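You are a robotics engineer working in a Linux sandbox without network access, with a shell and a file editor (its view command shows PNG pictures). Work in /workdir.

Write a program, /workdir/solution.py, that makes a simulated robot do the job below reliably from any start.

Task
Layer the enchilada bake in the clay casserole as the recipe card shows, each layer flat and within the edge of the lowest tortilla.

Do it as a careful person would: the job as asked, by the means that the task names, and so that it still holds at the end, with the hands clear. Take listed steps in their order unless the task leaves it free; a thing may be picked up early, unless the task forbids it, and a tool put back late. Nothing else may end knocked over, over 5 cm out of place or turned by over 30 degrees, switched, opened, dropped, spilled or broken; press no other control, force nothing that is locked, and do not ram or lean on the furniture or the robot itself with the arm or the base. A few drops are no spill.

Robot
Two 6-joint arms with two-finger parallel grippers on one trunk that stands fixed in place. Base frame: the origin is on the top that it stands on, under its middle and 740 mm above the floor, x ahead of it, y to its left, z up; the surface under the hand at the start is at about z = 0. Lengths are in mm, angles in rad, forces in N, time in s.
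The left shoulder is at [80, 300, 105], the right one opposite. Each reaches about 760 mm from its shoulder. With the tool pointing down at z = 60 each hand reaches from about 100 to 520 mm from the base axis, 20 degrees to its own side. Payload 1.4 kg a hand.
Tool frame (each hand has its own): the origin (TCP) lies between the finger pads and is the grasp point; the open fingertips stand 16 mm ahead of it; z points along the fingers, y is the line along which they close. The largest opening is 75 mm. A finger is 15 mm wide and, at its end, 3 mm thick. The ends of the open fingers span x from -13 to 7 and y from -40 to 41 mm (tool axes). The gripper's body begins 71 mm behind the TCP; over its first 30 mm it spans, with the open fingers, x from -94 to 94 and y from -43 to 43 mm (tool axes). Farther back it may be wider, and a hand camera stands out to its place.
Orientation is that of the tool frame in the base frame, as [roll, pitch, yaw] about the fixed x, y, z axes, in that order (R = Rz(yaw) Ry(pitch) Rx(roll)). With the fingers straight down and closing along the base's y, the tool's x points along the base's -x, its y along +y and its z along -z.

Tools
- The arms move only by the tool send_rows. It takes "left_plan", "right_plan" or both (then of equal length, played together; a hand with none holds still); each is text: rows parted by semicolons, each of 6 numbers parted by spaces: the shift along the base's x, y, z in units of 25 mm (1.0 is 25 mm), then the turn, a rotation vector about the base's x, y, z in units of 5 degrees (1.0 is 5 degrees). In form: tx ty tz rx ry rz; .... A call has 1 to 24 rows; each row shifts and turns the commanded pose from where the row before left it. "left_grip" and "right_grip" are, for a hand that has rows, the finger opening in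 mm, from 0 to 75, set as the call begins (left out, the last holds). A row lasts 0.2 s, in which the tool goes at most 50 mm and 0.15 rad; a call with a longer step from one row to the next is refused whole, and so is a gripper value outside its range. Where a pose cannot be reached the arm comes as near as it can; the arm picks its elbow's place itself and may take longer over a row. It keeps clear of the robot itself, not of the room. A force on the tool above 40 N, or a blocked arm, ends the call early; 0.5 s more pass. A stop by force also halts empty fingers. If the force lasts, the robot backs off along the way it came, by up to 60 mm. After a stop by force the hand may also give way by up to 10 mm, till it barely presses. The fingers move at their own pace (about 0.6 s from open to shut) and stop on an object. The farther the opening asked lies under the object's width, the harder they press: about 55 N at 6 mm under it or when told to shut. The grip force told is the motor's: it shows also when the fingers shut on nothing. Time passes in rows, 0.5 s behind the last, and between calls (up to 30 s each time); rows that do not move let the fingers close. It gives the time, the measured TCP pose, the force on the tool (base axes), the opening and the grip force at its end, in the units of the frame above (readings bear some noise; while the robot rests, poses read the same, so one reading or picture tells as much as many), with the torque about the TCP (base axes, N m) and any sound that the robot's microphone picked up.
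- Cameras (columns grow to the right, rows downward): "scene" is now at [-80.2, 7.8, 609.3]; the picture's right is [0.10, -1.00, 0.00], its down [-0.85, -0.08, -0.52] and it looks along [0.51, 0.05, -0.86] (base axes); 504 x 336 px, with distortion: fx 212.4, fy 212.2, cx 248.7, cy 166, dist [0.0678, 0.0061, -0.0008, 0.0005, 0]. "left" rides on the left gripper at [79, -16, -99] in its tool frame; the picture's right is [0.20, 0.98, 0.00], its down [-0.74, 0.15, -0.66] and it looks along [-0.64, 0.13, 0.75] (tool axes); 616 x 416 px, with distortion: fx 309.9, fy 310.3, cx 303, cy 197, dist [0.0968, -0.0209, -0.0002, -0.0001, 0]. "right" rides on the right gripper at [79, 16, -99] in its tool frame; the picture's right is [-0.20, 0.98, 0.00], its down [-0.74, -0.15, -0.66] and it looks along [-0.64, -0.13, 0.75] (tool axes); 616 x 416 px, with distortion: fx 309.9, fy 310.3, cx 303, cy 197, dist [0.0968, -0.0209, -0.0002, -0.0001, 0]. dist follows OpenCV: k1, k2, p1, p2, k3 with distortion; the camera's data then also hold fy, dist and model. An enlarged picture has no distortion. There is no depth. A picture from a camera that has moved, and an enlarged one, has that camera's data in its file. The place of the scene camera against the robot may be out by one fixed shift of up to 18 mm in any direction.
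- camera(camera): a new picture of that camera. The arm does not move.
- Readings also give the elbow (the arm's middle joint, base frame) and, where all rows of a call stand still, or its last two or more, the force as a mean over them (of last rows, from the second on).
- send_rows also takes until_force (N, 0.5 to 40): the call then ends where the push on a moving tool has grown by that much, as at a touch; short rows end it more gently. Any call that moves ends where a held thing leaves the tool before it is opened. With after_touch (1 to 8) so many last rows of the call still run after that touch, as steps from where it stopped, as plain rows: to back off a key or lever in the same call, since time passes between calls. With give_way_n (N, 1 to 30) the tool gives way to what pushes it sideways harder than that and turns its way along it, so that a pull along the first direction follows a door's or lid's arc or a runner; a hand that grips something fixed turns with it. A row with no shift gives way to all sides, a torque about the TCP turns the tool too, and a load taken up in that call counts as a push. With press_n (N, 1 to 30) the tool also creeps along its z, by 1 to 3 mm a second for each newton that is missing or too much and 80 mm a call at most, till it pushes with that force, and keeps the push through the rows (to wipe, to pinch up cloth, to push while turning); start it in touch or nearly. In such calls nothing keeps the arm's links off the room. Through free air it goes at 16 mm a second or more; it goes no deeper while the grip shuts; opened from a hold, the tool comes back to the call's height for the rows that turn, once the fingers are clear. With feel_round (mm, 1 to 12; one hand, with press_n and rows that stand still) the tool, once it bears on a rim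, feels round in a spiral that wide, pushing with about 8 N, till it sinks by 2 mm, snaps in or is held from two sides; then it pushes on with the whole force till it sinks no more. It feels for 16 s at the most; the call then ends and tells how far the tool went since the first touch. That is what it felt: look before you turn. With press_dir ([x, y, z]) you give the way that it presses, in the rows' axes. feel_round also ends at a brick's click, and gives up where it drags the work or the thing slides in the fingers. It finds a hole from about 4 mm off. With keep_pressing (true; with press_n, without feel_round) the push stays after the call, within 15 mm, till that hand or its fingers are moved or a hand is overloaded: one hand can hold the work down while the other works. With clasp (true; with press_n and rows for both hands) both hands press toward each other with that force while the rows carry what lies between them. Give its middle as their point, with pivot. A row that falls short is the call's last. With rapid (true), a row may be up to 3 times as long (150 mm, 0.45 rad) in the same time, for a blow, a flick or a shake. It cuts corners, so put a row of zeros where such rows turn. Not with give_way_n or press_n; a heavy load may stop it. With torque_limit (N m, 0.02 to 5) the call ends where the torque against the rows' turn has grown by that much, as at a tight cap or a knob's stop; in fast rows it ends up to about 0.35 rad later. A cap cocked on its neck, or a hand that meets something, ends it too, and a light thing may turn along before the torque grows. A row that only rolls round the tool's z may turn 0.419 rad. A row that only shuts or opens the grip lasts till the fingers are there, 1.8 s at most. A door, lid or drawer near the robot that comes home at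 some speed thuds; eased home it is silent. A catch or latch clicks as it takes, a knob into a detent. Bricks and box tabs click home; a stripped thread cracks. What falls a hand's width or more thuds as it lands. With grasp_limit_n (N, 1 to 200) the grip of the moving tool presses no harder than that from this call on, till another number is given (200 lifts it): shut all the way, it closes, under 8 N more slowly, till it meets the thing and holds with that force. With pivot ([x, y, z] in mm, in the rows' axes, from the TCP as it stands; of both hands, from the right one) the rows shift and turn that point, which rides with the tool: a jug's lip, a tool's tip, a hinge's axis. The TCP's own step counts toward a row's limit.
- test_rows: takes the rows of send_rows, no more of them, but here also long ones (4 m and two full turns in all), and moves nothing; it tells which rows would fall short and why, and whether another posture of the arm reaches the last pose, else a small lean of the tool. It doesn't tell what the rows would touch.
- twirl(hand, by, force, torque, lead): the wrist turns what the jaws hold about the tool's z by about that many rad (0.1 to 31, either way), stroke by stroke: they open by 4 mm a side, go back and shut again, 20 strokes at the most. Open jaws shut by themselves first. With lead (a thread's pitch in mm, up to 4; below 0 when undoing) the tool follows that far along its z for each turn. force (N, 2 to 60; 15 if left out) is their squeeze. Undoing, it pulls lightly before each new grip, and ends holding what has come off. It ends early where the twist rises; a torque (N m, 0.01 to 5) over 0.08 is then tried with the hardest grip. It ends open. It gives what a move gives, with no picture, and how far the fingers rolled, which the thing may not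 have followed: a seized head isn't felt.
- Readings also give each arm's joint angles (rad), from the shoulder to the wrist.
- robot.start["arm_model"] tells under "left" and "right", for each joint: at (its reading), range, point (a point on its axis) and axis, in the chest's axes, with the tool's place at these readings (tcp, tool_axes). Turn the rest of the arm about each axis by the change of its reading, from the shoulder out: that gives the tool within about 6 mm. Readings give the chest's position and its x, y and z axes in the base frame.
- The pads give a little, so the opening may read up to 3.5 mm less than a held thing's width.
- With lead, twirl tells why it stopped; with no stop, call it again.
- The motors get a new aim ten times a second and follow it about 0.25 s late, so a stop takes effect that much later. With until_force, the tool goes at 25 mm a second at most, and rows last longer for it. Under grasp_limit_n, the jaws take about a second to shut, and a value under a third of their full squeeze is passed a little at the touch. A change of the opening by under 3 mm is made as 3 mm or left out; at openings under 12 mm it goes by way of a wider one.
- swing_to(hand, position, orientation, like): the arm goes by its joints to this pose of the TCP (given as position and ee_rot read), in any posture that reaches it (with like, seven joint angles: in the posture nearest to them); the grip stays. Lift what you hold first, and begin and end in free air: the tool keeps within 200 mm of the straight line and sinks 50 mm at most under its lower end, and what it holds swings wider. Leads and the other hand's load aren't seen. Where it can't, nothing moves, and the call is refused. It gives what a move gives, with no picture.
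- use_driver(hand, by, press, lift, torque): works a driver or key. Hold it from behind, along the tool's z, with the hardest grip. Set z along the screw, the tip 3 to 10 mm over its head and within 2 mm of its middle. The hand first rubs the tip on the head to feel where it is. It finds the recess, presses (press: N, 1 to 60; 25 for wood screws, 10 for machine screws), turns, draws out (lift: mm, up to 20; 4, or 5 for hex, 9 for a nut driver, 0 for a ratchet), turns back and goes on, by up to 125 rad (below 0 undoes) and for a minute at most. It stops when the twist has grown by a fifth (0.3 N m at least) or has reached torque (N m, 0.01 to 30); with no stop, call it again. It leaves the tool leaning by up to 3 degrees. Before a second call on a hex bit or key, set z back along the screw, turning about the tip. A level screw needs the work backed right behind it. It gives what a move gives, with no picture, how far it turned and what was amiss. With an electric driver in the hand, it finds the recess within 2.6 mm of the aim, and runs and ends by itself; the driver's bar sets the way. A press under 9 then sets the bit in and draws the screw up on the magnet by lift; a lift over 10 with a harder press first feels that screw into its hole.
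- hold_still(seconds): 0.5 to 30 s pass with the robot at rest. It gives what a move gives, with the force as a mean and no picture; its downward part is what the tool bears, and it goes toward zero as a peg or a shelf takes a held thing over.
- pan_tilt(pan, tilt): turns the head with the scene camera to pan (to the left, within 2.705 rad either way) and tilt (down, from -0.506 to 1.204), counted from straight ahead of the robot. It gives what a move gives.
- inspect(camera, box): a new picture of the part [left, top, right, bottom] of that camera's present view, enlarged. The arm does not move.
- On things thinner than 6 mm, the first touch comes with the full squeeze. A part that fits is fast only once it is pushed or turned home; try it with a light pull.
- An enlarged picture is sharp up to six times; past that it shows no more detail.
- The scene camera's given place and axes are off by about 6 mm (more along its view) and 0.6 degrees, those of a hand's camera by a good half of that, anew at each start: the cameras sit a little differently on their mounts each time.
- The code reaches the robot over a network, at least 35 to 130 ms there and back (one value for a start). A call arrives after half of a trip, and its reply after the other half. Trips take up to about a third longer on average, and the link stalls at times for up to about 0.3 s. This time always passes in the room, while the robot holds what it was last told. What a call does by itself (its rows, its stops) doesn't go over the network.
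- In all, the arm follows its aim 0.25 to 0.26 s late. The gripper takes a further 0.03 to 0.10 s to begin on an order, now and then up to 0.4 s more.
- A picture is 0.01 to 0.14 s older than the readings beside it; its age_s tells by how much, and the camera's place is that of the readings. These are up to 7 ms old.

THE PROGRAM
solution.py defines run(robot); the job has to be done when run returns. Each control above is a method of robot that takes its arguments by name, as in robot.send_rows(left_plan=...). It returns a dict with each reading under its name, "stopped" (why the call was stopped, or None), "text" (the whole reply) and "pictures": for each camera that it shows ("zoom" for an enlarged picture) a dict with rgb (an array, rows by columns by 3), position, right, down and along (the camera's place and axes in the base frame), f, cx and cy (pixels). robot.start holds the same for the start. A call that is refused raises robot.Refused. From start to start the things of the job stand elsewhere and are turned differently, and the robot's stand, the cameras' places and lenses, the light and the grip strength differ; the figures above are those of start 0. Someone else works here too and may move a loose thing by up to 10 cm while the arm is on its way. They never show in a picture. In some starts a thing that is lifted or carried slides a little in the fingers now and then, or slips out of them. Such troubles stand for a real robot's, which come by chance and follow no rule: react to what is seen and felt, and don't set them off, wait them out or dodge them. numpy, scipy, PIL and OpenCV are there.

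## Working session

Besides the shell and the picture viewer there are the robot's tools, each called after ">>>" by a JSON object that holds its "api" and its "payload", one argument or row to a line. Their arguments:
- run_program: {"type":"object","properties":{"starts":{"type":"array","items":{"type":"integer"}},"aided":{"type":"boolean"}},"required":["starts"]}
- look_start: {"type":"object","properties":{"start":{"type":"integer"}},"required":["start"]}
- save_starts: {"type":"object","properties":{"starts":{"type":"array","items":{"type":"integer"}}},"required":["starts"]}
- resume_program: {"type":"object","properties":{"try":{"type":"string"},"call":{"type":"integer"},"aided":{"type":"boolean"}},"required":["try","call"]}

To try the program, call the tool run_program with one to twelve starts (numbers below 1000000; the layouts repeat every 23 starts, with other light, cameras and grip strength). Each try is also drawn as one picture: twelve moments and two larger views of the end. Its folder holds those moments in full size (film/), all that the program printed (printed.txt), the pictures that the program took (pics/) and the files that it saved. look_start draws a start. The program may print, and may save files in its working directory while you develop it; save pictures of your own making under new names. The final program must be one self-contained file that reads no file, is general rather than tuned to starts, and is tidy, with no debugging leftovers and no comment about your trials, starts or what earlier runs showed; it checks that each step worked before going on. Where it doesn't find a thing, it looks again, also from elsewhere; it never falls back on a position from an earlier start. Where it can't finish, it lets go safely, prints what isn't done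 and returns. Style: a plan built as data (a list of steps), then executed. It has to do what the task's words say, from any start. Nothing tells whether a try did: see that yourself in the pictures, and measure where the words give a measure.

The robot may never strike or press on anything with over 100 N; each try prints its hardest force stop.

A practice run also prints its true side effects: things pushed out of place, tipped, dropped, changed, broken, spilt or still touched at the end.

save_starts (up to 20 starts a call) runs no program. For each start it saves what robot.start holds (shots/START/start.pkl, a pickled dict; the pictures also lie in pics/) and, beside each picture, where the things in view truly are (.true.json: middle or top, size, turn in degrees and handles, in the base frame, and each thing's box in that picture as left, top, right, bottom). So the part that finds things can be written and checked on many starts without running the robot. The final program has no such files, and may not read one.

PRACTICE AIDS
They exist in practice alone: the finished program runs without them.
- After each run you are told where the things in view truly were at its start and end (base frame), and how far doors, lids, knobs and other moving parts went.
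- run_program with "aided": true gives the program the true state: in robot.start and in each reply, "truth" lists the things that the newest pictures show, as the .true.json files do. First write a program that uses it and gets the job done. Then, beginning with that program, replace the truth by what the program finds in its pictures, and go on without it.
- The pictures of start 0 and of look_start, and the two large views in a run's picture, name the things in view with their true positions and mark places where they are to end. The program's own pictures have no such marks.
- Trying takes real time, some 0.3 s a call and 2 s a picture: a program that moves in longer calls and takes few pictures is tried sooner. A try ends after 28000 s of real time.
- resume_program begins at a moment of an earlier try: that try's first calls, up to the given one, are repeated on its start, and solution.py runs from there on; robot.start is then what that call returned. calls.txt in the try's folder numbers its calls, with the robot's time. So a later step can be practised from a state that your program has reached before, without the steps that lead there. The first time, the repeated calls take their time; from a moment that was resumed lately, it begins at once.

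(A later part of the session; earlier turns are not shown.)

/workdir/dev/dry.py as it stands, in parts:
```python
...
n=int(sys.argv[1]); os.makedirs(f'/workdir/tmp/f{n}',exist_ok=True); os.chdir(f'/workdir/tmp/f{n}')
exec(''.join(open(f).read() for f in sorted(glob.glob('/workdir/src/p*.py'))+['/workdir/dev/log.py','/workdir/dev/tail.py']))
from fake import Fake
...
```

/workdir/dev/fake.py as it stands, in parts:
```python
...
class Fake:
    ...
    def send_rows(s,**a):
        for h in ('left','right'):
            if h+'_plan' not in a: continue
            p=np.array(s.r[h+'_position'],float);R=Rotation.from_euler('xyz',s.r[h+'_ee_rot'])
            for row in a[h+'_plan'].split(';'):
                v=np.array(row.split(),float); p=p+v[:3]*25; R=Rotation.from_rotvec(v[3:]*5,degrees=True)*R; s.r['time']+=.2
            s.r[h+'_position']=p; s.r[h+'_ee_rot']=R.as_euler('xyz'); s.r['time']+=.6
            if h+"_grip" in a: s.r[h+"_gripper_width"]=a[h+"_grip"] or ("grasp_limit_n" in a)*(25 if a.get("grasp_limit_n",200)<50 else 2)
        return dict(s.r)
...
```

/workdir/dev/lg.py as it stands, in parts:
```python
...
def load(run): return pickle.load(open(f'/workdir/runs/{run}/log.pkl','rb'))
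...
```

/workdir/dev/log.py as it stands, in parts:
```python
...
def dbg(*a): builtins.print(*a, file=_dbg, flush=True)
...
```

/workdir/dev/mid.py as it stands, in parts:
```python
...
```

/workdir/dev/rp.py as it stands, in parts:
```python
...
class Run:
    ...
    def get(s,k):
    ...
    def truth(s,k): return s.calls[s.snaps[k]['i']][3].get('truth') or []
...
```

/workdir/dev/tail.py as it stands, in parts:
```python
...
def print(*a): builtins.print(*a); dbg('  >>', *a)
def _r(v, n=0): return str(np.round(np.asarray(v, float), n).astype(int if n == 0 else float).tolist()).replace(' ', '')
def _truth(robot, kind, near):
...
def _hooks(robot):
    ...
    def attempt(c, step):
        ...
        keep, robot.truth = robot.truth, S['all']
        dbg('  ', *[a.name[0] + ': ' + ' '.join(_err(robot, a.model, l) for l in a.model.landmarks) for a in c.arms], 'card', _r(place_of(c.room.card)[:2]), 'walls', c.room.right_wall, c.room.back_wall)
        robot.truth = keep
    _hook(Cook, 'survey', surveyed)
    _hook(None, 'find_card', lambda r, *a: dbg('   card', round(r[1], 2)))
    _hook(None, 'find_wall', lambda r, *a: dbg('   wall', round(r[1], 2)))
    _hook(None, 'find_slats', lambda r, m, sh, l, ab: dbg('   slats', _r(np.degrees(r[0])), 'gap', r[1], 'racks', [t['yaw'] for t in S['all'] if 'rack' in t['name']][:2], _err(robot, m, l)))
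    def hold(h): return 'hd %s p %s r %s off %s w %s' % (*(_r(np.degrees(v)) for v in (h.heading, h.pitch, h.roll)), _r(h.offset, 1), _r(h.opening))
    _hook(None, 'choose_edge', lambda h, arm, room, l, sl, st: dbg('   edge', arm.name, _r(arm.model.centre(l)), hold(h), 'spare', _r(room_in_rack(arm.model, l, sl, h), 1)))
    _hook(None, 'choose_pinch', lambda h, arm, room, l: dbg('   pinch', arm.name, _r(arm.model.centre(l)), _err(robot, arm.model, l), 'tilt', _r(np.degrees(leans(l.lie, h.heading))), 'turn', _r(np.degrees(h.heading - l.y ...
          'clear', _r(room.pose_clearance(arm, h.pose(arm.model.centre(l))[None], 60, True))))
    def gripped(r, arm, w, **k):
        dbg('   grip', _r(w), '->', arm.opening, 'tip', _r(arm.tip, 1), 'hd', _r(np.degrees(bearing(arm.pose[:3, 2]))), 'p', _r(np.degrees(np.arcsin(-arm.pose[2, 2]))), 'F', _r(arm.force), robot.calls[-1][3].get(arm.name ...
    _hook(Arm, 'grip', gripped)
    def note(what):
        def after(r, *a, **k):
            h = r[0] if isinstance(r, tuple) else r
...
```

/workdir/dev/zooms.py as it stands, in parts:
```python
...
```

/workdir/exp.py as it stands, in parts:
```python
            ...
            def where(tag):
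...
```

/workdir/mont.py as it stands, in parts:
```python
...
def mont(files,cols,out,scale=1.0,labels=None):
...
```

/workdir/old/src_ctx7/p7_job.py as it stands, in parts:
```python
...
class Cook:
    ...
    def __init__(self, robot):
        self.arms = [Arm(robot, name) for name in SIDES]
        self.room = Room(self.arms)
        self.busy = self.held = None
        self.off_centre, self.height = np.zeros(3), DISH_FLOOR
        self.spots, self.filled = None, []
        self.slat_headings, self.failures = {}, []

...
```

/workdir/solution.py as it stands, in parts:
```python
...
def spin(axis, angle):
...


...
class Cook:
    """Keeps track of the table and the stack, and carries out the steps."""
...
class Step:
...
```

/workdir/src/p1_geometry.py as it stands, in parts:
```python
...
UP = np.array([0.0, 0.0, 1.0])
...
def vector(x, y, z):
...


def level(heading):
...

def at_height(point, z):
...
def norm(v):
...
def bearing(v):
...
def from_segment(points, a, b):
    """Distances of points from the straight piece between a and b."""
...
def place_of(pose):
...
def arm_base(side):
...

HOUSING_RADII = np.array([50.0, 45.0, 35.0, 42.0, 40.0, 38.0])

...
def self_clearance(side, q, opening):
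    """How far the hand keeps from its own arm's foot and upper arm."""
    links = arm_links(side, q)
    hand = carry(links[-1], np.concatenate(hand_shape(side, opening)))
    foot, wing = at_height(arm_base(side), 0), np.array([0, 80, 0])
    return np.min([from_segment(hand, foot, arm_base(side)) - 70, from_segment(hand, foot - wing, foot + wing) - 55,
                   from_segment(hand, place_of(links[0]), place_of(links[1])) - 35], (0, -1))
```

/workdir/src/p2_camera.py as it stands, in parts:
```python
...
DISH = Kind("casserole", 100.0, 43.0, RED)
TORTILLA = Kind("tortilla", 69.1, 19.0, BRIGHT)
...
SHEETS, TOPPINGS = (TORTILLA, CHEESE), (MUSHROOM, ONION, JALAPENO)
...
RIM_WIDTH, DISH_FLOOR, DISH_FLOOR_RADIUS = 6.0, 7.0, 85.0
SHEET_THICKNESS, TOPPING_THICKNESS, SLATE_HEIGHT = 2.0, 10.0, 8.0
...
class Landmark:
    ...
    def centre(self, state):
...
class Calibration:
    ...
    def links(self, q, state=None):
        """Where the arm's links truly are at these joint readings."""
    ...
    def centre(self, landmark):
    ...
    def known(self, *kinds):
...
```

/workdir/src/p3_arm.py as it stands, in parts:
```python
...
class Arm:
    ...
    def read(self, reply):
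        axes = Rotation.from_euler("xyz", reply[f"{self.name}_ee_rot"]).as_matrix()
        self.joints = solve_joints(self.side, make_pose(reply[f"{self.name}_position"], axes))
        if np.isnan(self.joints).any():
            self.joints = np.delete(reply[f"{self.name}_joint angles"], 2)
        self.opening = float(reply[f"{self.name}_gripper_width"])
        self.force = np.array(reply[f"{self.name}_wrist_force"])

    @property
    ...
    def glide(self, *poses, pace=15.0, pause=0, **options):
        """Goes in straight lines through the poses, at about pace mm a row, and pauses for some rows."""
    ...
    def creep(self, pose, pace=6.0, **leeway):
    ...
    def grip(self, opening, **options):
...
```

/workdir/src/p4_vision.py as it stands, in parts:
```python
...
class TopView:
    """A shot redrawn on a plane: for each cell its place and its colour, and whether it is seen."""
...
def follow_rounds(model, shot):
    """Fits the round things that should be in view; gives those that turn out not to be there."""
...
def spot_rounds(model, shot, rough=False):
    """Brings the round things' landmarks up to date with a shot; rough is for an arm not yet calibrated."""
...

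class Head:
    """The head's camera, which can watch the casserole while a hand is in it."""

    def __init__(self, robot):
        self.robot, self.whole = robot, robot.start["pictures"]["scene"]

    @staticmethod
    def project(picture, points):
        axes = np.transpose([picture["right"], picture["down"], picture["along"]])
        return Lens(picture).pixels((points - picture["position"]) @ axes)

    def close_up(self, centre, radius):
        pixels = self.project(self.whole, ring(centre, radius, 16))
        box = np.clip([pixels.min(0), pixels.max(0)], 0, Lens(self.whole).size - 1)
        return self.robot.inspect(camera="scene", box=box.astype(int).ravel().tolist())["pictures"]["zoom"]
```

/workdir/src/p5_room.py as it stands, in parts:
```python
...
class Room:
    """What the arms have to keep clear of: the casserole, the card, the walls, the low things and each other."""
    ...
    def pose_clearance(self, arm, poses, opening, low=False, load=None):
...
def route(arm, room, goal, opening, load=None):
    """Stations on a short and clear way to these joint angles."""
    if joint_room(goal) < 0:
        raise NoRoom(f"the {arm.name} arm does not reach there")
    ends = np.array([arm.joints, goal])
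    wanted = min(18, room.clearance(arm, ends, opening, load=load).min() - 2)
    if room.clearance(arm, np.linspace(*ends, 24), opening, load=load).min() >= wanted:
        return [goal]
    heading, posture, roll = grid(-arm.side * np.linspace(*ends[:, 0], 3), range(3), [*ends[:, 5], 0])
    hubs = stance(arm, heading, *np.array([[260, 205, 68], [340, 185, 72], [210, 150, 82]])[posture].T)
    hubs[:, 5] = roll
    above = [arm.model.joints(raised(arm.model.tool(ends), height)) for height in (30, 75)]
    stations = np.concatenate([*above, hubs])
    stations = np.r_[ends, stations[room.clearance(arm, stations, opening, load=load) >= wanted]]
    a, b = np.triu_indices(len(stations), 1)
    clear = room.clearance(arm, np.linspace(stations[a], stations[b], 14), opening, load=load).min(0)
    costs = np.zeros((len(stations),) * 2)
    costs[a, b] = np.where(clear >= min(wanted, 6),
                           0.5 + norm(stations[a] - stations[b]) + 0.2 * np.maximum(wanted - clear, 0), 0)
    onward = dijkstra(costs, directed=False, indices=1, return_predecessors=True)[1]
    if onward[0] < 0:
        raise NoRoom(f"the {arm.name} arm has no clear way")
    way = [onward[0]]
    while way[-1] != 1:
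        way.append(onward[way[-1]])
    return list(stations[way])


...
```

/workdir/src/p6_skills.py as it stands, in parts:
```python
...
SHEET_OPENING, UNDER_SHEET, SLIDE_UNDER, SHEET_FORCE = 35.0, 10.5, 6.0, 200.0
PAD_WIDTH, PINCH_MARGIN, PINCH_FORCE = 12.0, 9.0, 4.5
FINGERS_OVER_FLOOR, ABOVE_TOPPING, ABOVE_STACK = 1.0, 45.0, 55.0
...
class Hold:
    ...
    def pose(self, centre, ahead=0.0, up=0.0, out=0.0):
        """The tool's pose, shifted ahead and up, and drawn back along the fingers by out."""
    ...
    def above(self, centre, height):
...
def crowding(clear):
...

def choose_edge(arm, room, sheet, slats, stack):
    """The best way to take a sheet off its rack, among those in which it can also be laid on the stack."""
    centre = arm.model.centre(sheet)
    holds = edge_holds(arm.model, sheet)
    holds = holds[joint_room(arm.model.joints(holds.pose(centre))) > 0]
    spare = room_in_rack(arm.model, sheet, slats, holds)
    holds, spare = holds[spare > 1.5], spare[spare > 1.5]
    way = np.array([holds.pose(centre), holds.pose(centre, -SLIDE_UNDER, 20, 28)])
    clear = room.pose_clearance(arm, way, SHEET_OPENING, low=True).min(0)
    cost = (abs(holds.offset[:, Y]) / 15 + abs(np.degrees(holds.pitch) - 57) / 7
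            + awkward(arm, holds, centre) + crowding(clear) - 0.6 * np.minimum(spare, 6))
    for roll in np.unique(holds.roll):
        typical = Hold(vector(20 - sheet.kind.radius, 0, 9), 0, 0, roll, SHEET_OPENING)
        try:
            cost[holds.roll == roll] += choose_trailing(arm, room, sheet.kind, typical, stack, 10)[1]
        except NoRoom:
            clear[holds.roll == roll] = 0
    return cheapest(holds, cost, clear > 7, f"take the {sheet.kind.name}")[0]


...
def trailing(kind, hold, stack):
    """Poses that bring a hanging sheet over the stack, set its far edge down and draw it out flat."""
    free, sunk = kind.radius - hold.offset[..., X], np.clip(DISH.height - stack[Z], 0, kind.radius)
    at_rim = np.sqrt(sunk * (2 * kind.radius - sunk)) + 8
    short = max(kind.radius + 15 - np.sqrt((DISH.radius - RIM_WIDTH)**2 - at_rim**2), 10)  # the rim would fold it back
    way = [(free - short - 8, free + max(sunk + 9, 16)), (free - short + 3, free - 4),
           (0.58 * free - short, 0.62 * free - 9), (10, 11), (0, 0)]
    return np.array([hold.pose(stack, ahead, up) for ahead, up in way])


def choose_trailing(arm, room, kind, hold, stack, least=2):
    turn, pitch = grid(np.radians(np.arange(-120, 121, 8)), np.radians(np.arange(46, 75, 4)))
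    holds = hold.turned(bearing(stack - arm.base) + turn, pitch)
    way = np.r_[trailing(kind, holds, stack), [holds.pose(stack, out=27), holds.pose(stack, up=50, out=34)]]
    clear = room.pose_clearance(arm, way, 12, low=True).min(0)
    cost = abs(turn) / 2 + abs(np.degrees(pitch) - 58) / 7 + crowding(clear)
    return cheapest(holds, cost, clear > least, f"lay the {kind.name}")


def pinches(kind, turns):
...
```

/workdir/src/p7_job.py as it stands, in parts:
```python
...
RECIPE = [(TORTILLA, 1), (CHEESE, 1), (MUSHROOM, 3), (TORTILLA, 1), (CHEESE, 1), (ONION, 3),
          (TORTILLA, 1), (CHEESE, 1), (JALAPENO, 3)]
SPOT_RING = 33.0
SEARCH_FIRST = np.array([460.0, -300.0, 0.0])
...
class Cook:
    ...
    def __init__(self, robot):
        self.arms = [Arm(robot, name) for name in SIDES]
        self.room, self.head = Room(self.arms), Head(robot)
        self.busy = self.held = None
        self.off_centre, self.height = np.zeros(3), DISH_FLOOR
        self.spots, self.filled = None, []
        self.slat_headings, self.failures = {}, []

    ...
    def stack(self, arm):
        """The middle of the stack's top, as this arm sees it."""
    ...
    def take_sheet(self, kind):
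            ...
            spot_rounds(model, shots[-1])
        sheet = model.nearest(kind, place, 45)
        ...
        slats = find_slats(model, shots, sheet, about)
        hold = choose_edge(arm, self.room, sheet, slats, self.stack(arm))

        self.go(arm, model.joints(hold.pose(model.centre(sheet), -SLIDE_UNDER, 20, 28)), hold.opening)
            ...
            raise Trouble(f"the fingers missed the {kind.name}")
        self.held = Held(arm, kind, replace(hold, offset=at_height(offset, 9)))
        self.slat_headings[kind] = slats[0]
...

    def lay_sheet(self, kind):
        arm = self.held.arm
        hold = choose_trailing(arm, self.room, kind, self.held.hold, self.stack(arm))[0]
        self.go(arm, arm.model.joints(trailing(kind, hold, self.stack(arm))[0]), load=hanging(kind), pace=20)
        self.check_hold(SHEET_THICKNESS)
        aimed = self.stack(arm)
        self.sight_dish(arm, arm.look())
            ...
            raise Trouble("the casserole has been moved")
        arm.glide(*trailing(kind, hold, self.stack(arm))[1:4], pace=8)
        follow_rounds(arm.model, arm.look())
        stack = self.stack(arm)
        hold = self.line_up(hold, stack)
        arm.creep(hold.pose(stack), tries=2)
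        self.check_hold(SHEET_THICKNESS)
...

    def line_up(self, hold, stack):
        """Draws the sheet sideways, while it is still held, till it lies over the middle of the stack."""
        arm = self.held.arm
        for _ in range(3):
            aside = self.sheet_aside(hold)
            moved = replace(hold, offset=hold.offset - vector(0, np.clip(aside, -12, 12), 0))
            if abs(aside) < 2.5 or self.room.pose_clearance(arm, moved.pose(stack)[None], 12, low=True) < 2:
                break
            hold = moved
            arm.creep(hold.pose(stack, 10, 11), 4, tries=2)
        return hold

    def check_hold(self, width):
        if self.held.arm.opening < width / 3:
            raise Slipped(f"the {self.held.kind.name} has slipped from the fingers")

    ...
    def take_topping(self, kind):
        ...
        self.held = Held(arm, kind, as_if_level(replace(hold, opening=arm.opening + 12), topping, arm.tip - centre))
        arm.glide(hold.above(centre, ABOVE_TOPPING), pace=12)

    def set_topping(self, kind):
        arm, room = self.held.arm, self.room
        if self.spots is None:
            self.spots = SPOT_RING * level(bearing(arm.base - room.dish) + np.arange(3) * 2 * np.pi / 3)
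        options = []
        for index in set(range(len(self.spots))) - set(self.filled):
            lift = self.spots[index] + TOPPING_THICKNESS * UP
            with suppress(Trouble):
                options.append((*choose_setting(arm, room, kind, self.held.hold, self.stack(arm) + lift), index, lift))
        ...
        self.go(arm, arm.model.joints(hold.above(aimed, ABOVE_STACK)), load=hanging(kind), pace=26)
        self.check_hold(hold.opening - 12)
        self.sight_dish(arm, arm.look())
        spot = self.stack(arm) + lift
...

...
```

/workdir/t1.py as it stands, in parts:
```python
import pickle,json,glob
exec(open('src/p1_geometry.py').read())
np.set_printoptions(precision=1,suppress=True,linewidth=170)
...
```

```bash
cd /workdir && cat > dev/checks.py <<'EOF'
exec(open('/workdir/dev/rp.py').read())
def checks(name):
    r=Run(name); out=[]
    for k,x in enumerate(r.snaps):
        if x['step'].startswith('check') and (k+1==len(r.snaps) or r.snaps[k+1]['step']!=x['step']):
            a,room,shot,x=r.get(k); m=a.model; spot_rounds(m,shot)
            if not m.known(DISH): continue
            L=int(x['step'][-1]); T=r.truth(k); d=[t for t in T if 'cass' in t['name']]
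            out.append(dict(run=name,k=k,layer=L,kind=RECIPE[L-1][0],model=m,shot=shot,room=room,stack=at_height(m.centre(m.known(DISH)[0])+x['off'],x['height']),T=T,dc=at_height(np.array(d[0]['centre'],float),0) if d else None,off=x['off']))
    return out
if __name__=='__main__':
    C=[c for p in sys.argv[1:] for d in sorted(glob.glob(f'/workdir/runs/{p}_start*')) for c in checks(os.path.basename(d))]
    pickle.dump(C,open('/workdir/tmp/checks.pkl','wb')); print(len(C))
    runs=sorted({c['run'] for c in C})[:7]; ims=[]
    for n in runs:
        row=[np.zeros((201,201,3),np.uint8)]*9
        for c in C:
            if c['run']==n:
                v=TopView(c['model'],c['shot'],c['stack']+(10 if c['kind'] in TOPPINGS else 2)*UP,100,1.0); row[c['layer']-1]=np.uint8(v.rgb*v.seen[...,None])[::-1,::-1,::-1]
        ims.append(np.hstack(row))
    cv2.imwrite('/workdir/tmp/z1.png',np.vstack(ims))
EOF
time python3 dev/checks.py 020
```

```text
Traceback (most recent call last):
  File "/workdir/dev/checks.py", line 13, in <module>
    pickle.dump(C,open('/workdir/tmp/checks.pkl','wb')); print(len(C))
    ~~~~~~~~~~~^^^^^^^^^^^^^^^^^^^^^^^^^^^^^^^^^^^^^^^^
AttributeError: Can't get local object 'Run.__init__.<locals>.R'

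real	0m23.950s
user	0m25.613s
sys	0m0.631s
```

View /workdir/tmp/z1.png

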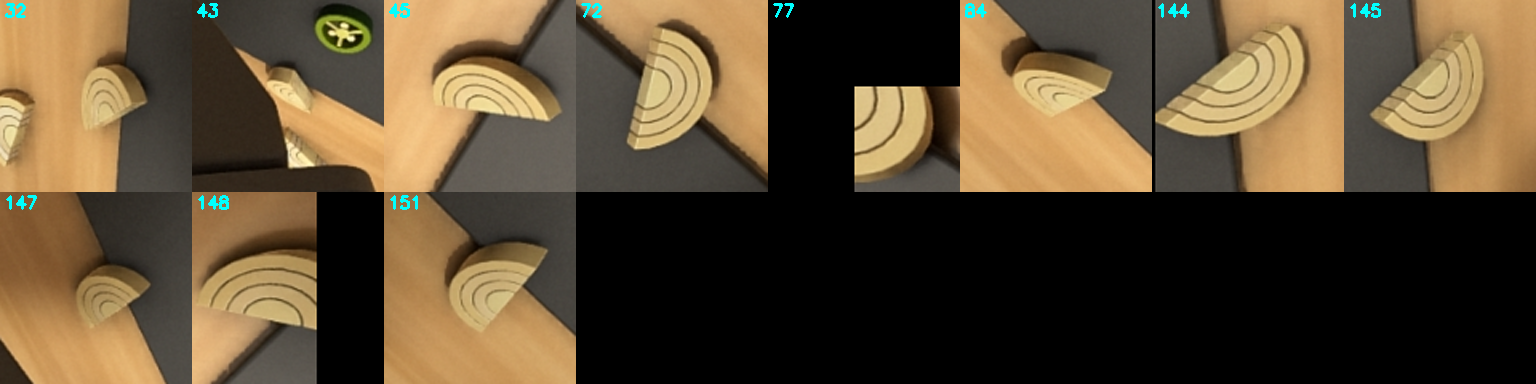

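```bash
cd /workdir && sed -i 's/model=m,shot=shot,room=room,/model=m,shot=shot,/' dev/checks.py && python3 dev/checks.py 020
```

```text
106
```

View /workdir/tmp/z1.png

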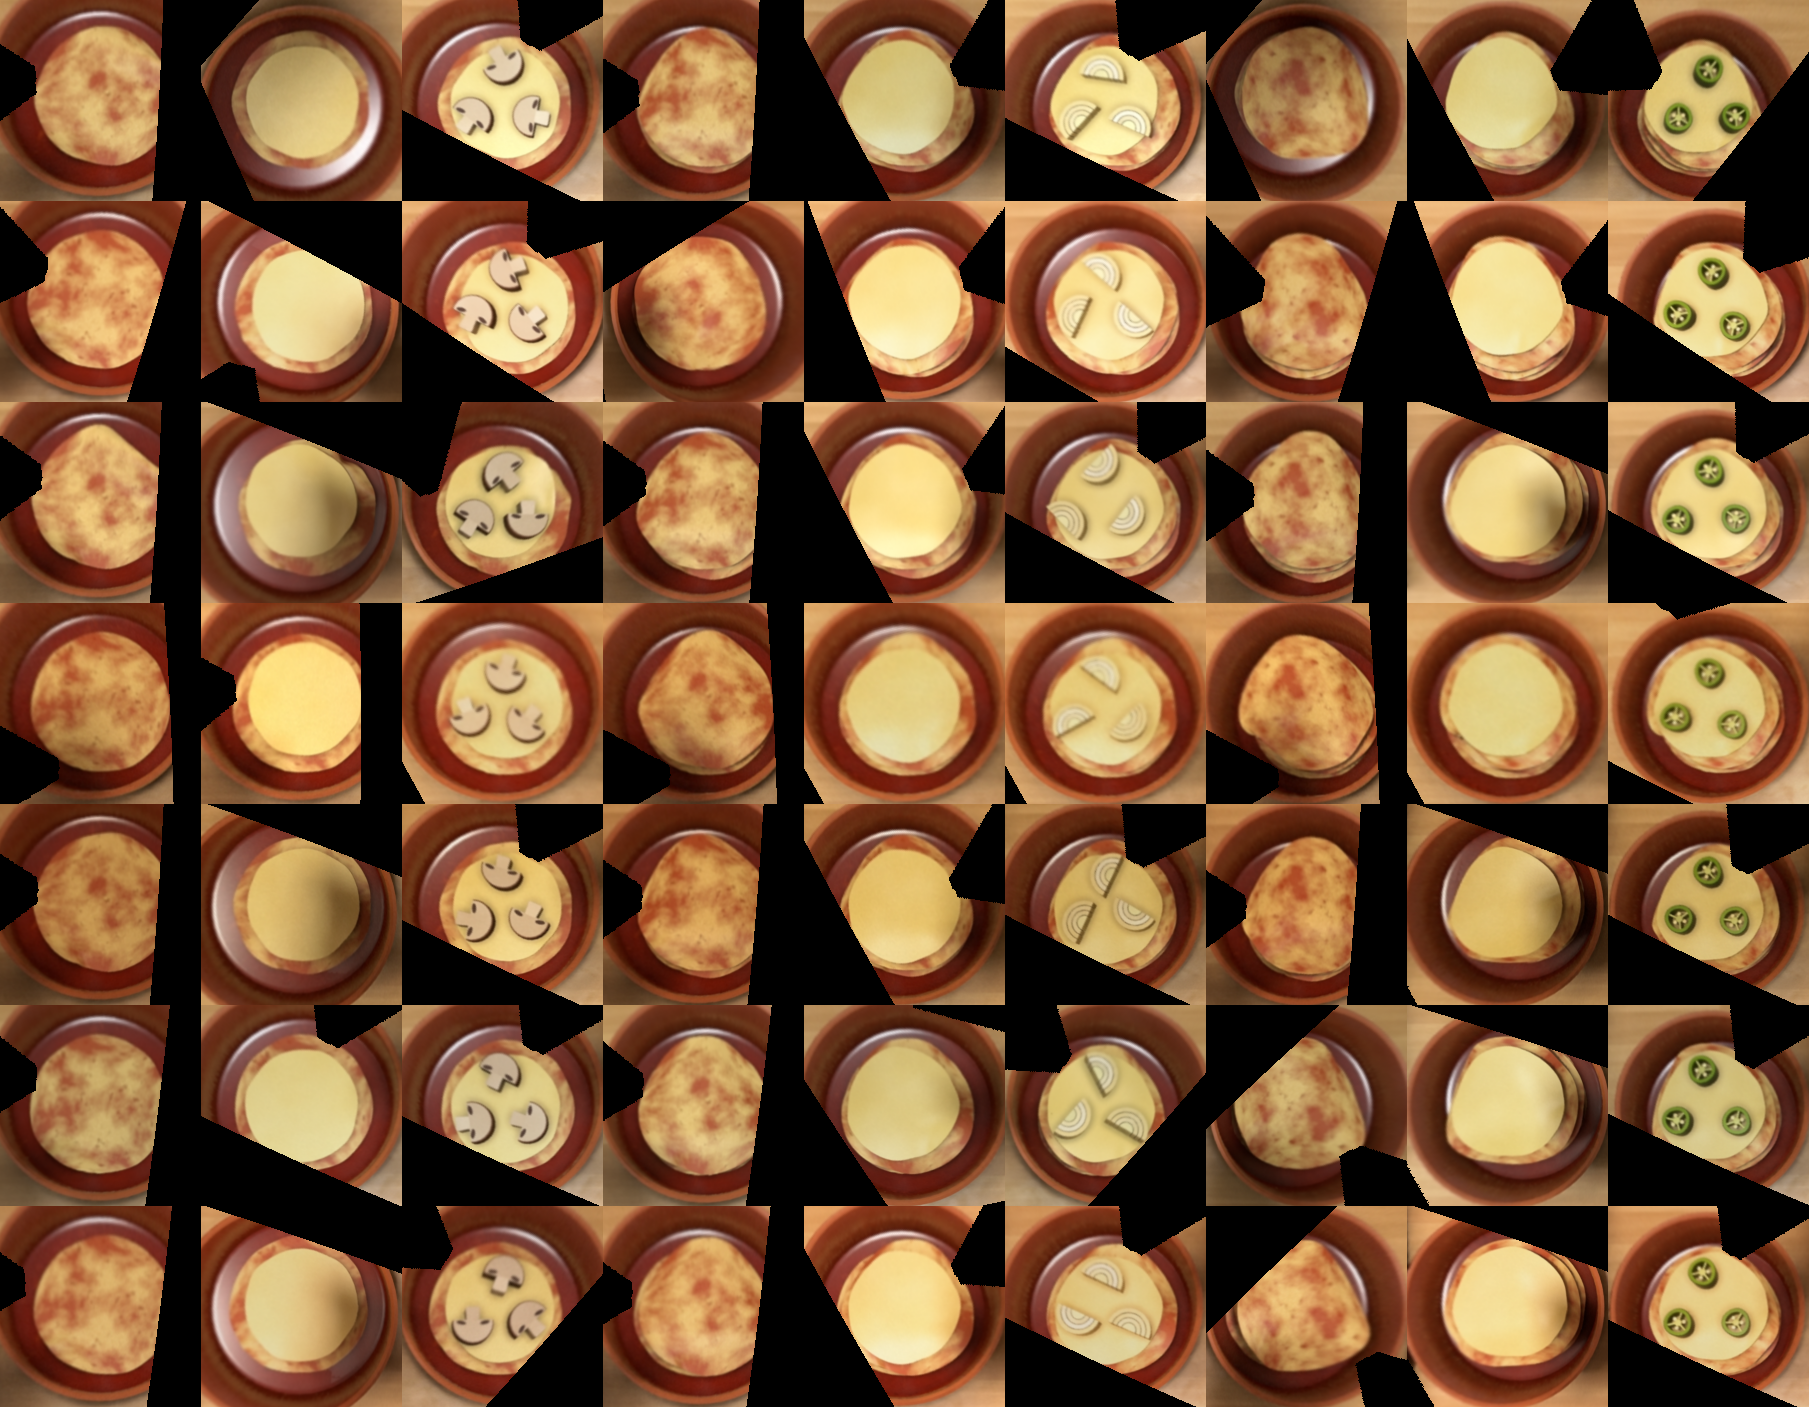

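```bash
cd /workdir && cat > tmp/c1.py <<'EOF'
exec(open('/workdir/dev/rp.py').read())
C=pickle.load(open('tmp/checks.pkl','rb')); ims=[];lab=[]
for c in C:
    if c['layer']==1:
        v=TopView(c['model'],c['shot'],c['stack']+2*UP,100,0.7); ims.append(np.uint8(v.rgb*v.seen[...,None])[::-1,::-1,::-1].copy()); lab.append(c['run'][9:])
        t=[t for t in c['T'] if 'tort' in t['name'] and norm((t['centre']-c['dc'])[:2])<50][0]
        print(c['run'][9:],t['top_z'],t['lies_open'],np.round(norm((np.array(t['own_corners'])-t['centre'])[:,:2])),np.array(t['own_corners'])[:,2])
mont(ims,6,'tmp/z1.png',1,lab)
EOF
python3 tmp/c1.py; python3 dev/lay1.py 020 2>&1 | head -30 | cut -c1-220
```

```text
11 16.0 1.0 [66. 68. 69. 69.] [ 8.  8. 12.  8.]
14 12.0 1.0 [70. 68. 67. 70.] [ 8.  8. 10.  8.]
15 22.0 1.0 [55. 68. 68. 69.] [ 7.  9. 11.  8.]
16 11.0 1.0 [69. 68. 67. 70.] [8. 8. 9. 8.]
20 12.0 1.0 [69. 68. 69. 69.] [ 8.  8. 11.  8.]
21 12.0 1.0 [70. 69. 68. 70.] [ 8.  8. 12.  8.]
22 12.0 1.0 [70. 68. 68. 70.] [ 8.  8. 11.  8.]
25 14.0 1.0 [68. 68. 67. 69.] [ 8.  8. 10.  8.]
26 21.0 1.0 [68. 69. 69. 68.] [ 8.  8. 10. 12.]
30 12.0 1.0 [69. 68. 68. 70.] [ 8.  8. 10.  8.]
31 11.0 1.0 [70. 68. 68. 70.] [8. 8. 9. 8.]
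9 12.0 1.0 [69. 69. 70. 70.] [ 8.  8. 10.  8.]
```

View /workdir/tmp/z1.png

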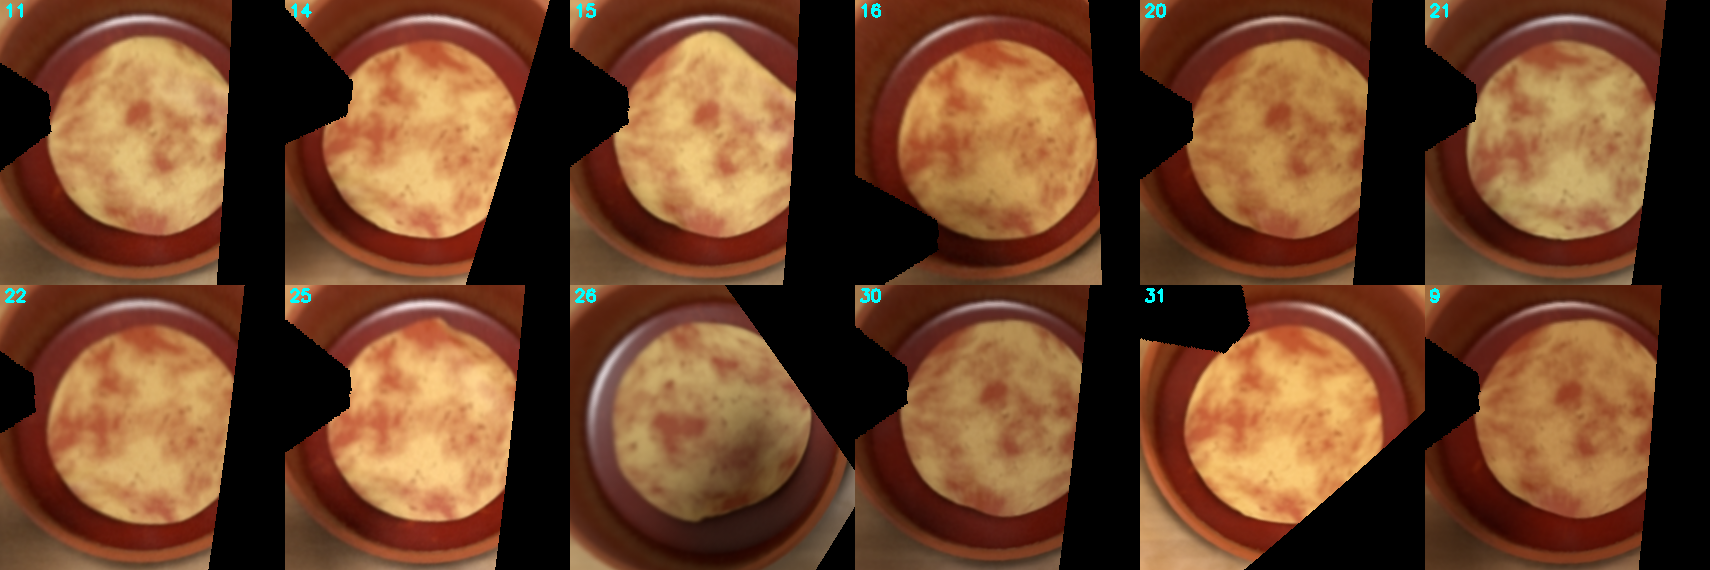

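```bash
cd /workdir && cat > tmp/c2.py <<'EOF'
exec(open('/workdir/dev/mid.py').read())
M=pickle.load(open('tmp/mid020.pkl','rb'))
for z in M:
    if z['layer']!=1: continue
    r=Run(z['run']); ks=[k for k,x in enumerate(r.snaps) if x['fn'][0]=='lay_sheet' and 'layer 1' in x['step']]
    k=ks[0]; a,room,shot,x=r.get(k); follow_rounds(a.model,shot)
    t=[t for t in r.truth(k) if 'tort' in t['name'] and t['centre'][2]>50]
    tip=(a.tip-z['dc'])@z['R']
    if not t: print(z['run'],'none'); continue
    t=t[0]; oc=(np.array(t['own_corners'])-z['dc'])@z['R']; oc=oc[np.argsort(oc[:,2])]
    print(z['run'][9:],'p',round(np.degrees(z['hold'].pitch)),'free %.0f'%(69-z['hold'].offset[0]),'tip',tip.round(),'c',((t['centre']-z['dc'])@z['R']).round(),'top',t['top_z'],' '.join('(%d %d %d)'%tuple(c) for c in oc), 'mid tip',((z['tip']-z['dc'])@z['R']).round())
EOF
python3 tmp/c2.py; ls runs/020_start15/film | head -20
```

```text
11 p 66 free 117 tip [ 43.  -2. 180.] c [ 48.  -2. 123.] top 191.0 (54 -13 56) (31 62 110) (60 -68 136) (38 9 190) mid tip [-39.  -4.  26.]
14 p 74 free 118 tip [ 38.   1. 182.] c [ 38.   4. 129.] top 198.0 (49 30 66) (39 -56 102) (7 53 150) (34 -18 192) mid tip [-41.  -4.  24.]
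15 p 70 free 118 tip [ 41.   7. 181.] c [ 44.   1. 126.] top 193.0 (44 -13 59) (40 68 111) (54 -65 142) (37 15 193) mid tip [-41.   4.  26.]
16 p 70 free 119 tip [ 44.   1. 185.] c [ 43.  -1. 129.] top 198.0 (63 17 65) (29 -61 106) (26 57 146) (36 -20 194) mid tip [-37.  -2.  26.]
20 p 70 free 118 tip [ 45.   0. 180.] c [ 44.  -3. 127.] top 194.0 (51 -15 60) (37 63 114) (40 -70 138) (37 8 194) mid tip [-36.  -1.  28.]
21 p 74 free 117 tip [ 45. -10. 181.] c [ 44.  -4. 128.] top 197.0 (52 26 66) (52 -61 98) (8 43 151) (42 -30 189) mid tip [-36. -13.  26.]
22 p 66 free 116 tip [ 46.   2. 179.] c [ 47.   1. 124.] top 194.0 (68 21 62) (39 -56 98) (16 50 140) (37 -19 188) mid tip [-34.  -2.  28.]
25 p 66 free 118 tip [ 45.   4. 182.] c [ 47.   2. 128.] top 195.0 (55 26 63) (33 -62 103) (57 63 152) (38 -21 191) mid tip [-39.   2.  26.]
26 p 70 free 118 tip [ 46.  12. 180.] c [ 40.  -0. 123.] top 189.0 (39 46 73) (41 -51 76) (36 50 170) (32 -46 173) mid tip [-33.  12.  29.]
30 p 70 free 116 tip [ 43.  -4. 178.] c [ 43.  -8. 124.] top 191.0 (54 -19 57) (32 55 112) (30 -71 134) (38 1 191) mid tip [-38.  -6.  27.]
31 p 70 free 119 tip [ 46.   6. 183.] c [ 44.   2. 128.] top 197.0 (61 23 64) (34 -58 104) (22 58 146) (36 -18 192) mid tip [-35.   0.  25.]
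9 p 66 free 116 tip [ 44.   7. 180.] c [ 45.  -2. 123.] top 190.0 (46 -16 57) (43 64 108) (47 -69 139) (37 13 190) mid tip [-36.   4.  27.]
00_0s.png
01_44s.png
02_69s.png
03_113s.png
04_161s.png
05_204s.png
06_285s.png
07_362s.png
08_503s.png
09_697s.png
10_775s.png
11_875s.png
```

```bash
cd /workdir && python3 - <<'EOF'
import sys,re; sys.path.insert(0,'dev'); from sub import sub
s=open('src/p4_vision.py').read(); i=s.index('\n\nclass Head:'); open('src/p4_vision.py','w').write(s[:i])
sub('p1_geometry.py',('np.array([50.0, 45.0, 35.0, 42.0, 40.0, 38.0])','np.array([57.0, 52.0, 42.0, 49.0, 47.0, 45.0])'),
 ('from_segment(hand, foot, arm_base(side)) - 70, from_segment(hand, foot - wing, foot + wing) - 55,','from_segment(hand, foot, arm_base(side)) - 78, from_segment(hand, foot - wing, foot + wing) - 63,'),
 ('place_of(links[1])) - 35]','place_of(links[1])) - 42]'))
sub('p3_arm.py',('''        self.force = np.array(reply[f"{self.name}_wrist_force"])
''','''        self.squeeze = float(reply[f"{self.name}_gripper_force"])
'''))
sub('p5_room.py',('''    costs = np.zeros((len(stations),) * 2)
    costs[a, b] = np.where(clear >= min(wanted, 6),
                           0.5 + norm(stations[a] - stations[b]) + 0.2 * np.maximum(wanted - clear, 0), 0)
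''','''    costs = np.zeros((len(stations),) * 2)
    costs[a, b] = np.where(clear >= min(wanted, 6),
                           0.5 + norm(stations[a] - stations[b]) + 0.4 * np.maximum(wanted - clear, 0), 0)
'''))
sub('p6_skills.py',('''    free, sunk = kind.radius - hold.offset[..., X], np.clip(DISH.height - stack[Z], 0, kind.radius)
    at_rim = np.sqrt(sunk * (2 * kind.radius - sunk)) + 8
    short = max(kind.radius + 15 - np.sqrt((DISH.radius - RIM_WIDTH)**2 - at_rim**2), 10)  # the rim would fold it back
    way = [(free - short - 8, free + max(sunk + 9, 16)), (free - short + 3, free - 4),
           (0.58 * free - short, 0.62 * free - 9), (10, 11), (0, 0)]
    return np.array([hold.pose(stack, ahead, up) for ahead, up in way])


def choose_trailing(arm, room, kind, hold, stack, least=2):
''','''    free, sunk = kind.radius - hold.offset[..., X], DISH.height - stack[Z]
    over_rim = free + max(sunk + 9, 16)
    if kind is TORTILLA and sunk > 28:  # it would fold under on the casserole's floor, unless drawn in over the rim
        way = [(free + 43, over_rim), (free + 43, over_rim - 28), (free - 4, over_rim - 54), (free - 44, 64), (34, 32)]
    else:
        way = [(free - 7, free - 4), (0.58 * free - 10, 0.62 * free - 9)]
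    return np.array([hold.pose(stack, ahead, up) for ahead, up in [(free - 22, over_rim), *way, (8, 11), (0, 0)]])


def choose_trailing(arm, room, kind, hold, stack, grooves=None, least=2):
    """The best way to lay a sheet; it keeps to the middle best when drawn along a groove between the toppings."""
'''),
('''    cost = abs(turn) / 2 + abs(np.degrees(pitch) - 58) / 7 + crowding(clear)
''','''    cost = abs(turn) / 2 + abs(np.degrees(pitch) - 58) / 7 + crowding(clear)
    if grooves is not None:
        cost += (3 if kind is TORTILLA else 1) * np.sin(1.5 * (holds.heading - grooves))**2
'''),
('np.radians(np.arange(-120, 121, 8)), np.radians(np.arange(46, 75, 4))','np.radians(np.arange(-120, 121, 6)), np.radians(np.arange(46, 75, 4))'),
('def choose_edge(arm, room, sheet, slats, stack):','def choose_edge(arm, room, sheet, slats, stack, grooves):'),
('typical, stack, 10)[1]','typical, stack, grooves, 10)[1]'),
('PAD_WIDTH, PINCH_MARGIN, PINCH_FORCE = 12.0, 9.0, 4.5','PAD_WIDTH, PINCH_MARGIN, PINCH_FORCE, PINCH_PLAY = 12.0, 9.0, 4.5, 4.5'))
sub('p7_job.py',
('self.room, self.head = Room(self.arms), Head(robot)','self.room = Room(self.arms)'),
('self.spots, self.filled = None, []','self.grooves, self.filled = None, []'),
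('slats, self.stack(arm))\n','slats, self.stack(arm), self.grooves)\n'),
('self.held.hold, self.stack(arm))[0]\n','self.held.hold, self.stack(arm), self.grooves)[0]\n'),
('replace(hold, offset=at_height(offset, 9))','replace(hold, offset=at_height(offset - vector(SHEET_SPRING, 0, 0), 9))'),
('self.stack(arm))[1:4], pace=8)','self.stack(arm))[1:-1], pace=9)'),
('''        hold = self.line_up(hold, stack)
''',''),
('''        self.held = None
        arm.glide(hold.pose(stack, out=27)''','''        self.held = None
        if self.grooves is None:
            self.grooves = hold.heading
        arm.glide(hold.pose(stack, out=27)'''),
('''    def line_up(self, hold, stack):
        """Draws the sheet sideways, while it is still held, till it lies over the middle of the stack."""
        arm = self.held.arm
        for _ in range(3):
            aside = self.sheet_aside(hold)
            moved = replace(hold, offset=hold.offset - vector(0, np.clip(aside, -12, 12), 0))
            if abs(aside) < 2.5 or self.room.pose_clearance(arm, moved.pose(stack)[None], 12, low=True) < 2:
                break
            hold = moved
            arm.creep(hold.pose(stack, 10, 11), 4, tries=2)
        return hold

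    def check_hold(self, width):
        if self.held.arm.opening < width / 3:
''','''    def check_hold(self):
        arm = self.held.arm
        if arm.opening < SHEET_THICKNESS / 3 or arm.squeeze < 1:
'''),
('''        self.check_hold(SHEET_THICKNESS)
        aimed''','''        self.check_hold()
        aimed'''),
('''        self.check_hold(SHEET_THICKNESS)
        arm.grip(12)''','''        self.check_hold()
        arm.grip(12)'''),
('''        self.check_hold(hold.opening - 12)
        self.sight_dish''','''        self.check_hold()
        self.sight_dish'''),
('''        self.check_hold(hold.opening - 12)
        arm.grip''','''        self.check_hold()
        arm.grip'''),
('arm.glide(hold.above(centre, ABOVE_TOPPING), pace=12)','arm.glide(hold.above(centre, ABOVE_TOPPING), pace=12, grip=arm.opening - PINCH_PLAY)'),
('''        if self.spots is None:
            self.spots = SPOT_RING * level(bearing(arm.base - room.dish) + np.arange(3) * 2 * np.pi / 3)
        options = []
        for index in set(range(len(self.spots))) - set(self.filled):
            lift = self.spots[index] + TOPPING_THICKNESS * UP
''','''        spots, options = SPOT_RING * level(self.grooves + SPOT_TURNS), []
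        for index in set(range(len(spots))) - set(self.filled):
            lift = spots[index] + TOPPING_THICKNESS * UP
'''),
('SPOT_RING = 33.0','SPOT_RING, SPOT_TURNS = 33.0, np.radians([60, 180, 300])\nSHEET_SPRING = 2.0'))
t=open('dev/tail.py').read().replace("'F', _r(arm.force), ","")
t=t.replace("lambda h, arm, room, l, sl, st: dbg('   edge'","lambda h, arm, room, l, sl, st, *a: dbg('   edge'")
open('dev/tail.py','w').write(t)
t=open('dev/fake.py').read().replace('''            if h+"_grip" in a: s.r''','''            s.r[h+"_gripper_force"]=5
            if h+"_grip" in a: s.r''')
open('dev/fake.py','w').write(t)
EOF
time ./dryall.sh
```

```text
0: end 731.8000000000255 calls 504 pics 105 cpu 18 minp 44(14) 64(30)  left 0
1: end 732.2000000000256 calls 487 pics 105 cpu 20 minp 48(17) 56(35)  left 0
2: end 766.8000000000314 calls 513 pics 109 cpu 18 minp 45(16) 45(9)  left 1
3: end 821.0000000000401 calls 558 pics 121 cpu 19 minp 42(8) 52(29)  left 0
4: end 765.4000000000314 calls 524 pics 108 cpu 18 minp 42(8) 56(22)  left 1
5: end 739.2000000000273 calls 501 pics 103 cpu 15 minp 64(28) 68(7)  left 0
6: end 739.600000000026 calls 506 pics 106 cpu 17 minp 60(39) 68(18)  left 0
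7: end 765.8000000000305 calls 521 pics 111 cpu 17 minp 42(10) 48(20)  left 1
8: end 742.4000000000273 calls 505 pics 102 cpu 18 minp 60(25) 60(26)  left 0
9: end 753.6000000000291 calls 515 pics 107 cpu 17 minp 44(13) 46(18)  left 1
10: end 760.6000000000297 calls 502 pics 106 cpu 18 minp 52(24) 60(23)  left 1
11: end 843.4000000000425 calls 565 pics 123 cpu 19 minp 68(48) 72(22)  left 2
12: end 767.0000000000314 calls 521 pics 110 cpu 18 minp 56(19) 56(20)  left 1
13: end 770.0000000000314 calls 509 pics 108 cpu 18 minp 52(26) 56(32)  left 1
14: end 749.0000000000279 calls 501 pics 102 cpu 17 minp 42(4) 64(20)  left 0
15: end 753.4000000000284 calls 510 pics 106 cpu 18 minp 50(25) 60(29)  left 1
16: end 731.0000000000251 calls 506 pics 104 cpu 17 minp 45(16) 60(37)  left 0
17: end 727.8000000000252 calls 483 pics 102 cpu 17 minp 52(24) 60(41)  left 0
18: end 765.8000000000299 calls 518 pics 110 cpu 17 minp 60(26) 60(26)  left 1
19: end 744.600000000028 calls 502 pics 108 cpu 19 minp 56(26) 56(36)  left 0
20: end 750.6000000000281 calls 518 pics 108 cpu 17 minp 52(29) 56(18)  left 1
21: end 748.6000000000289 calls 503 pics 106 cpu 18 minp 45(18) 56(36)  left 1
22: end 776.0000000000332 calls 515 pics 107 cpu 18 minp 56(23) 60(32)  left 1
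real	3m35.136s
user	6m26.026s
sys	0m24.066s
```

```bash
cd /workdir && cat > dev/exp_d.py <<'EOF'

def _run(robot):
    cook = Cook(robot); cook.attempt(Step('survey', Cook.survey))
    for n in range(3):
        if not cook.attempt(Step(f'layer 1, tortilla {n}', Cook.add_sheet, (TORTILLA,))): return
        cook.attempt(Step('check layer 1', Cook.check_sheet, (TORTILLA,)))
        h = robot.notes[-1][4]; R = spin(Z, h['heading'])[:3, :3]; d = at_height(np.array(_truth(robot, DISH, cook.room.dish)['centre'], float), 0)
        for t in robot.truth:
            if 'tort' in t['name'] and norm((t['centre'] - d)[:2]) < 60:
                oc = (np.array(t['own_corners']) - t['centre']) @ R; oc = oc[np.argsort(-oc[:, 0])]
                dbg('   T', n, cook.busy.name[0], _r((t['centre'] - d) @ R), 'top', t['top_z'], t['lies_open'], 'r', _r(norm(oc[:, :2])), 'far', _r(np.degrees(bearing(oc[0]))))
EOF
cat > mkx.sh <<'EOF'
#!/bin/bash
cat src/p*.py dev/log.py > solution.py; sed -e 's/^_run = run$//' dev/tail.py >> solution.py; cat $1 >> solution.py
EOF
chmod +x mkx.sh; ./mkx.sh dev/exp_d.py; python3 -c "import ast;ast.parse(open('solution.py').read())"
```

```text
(no output)
```

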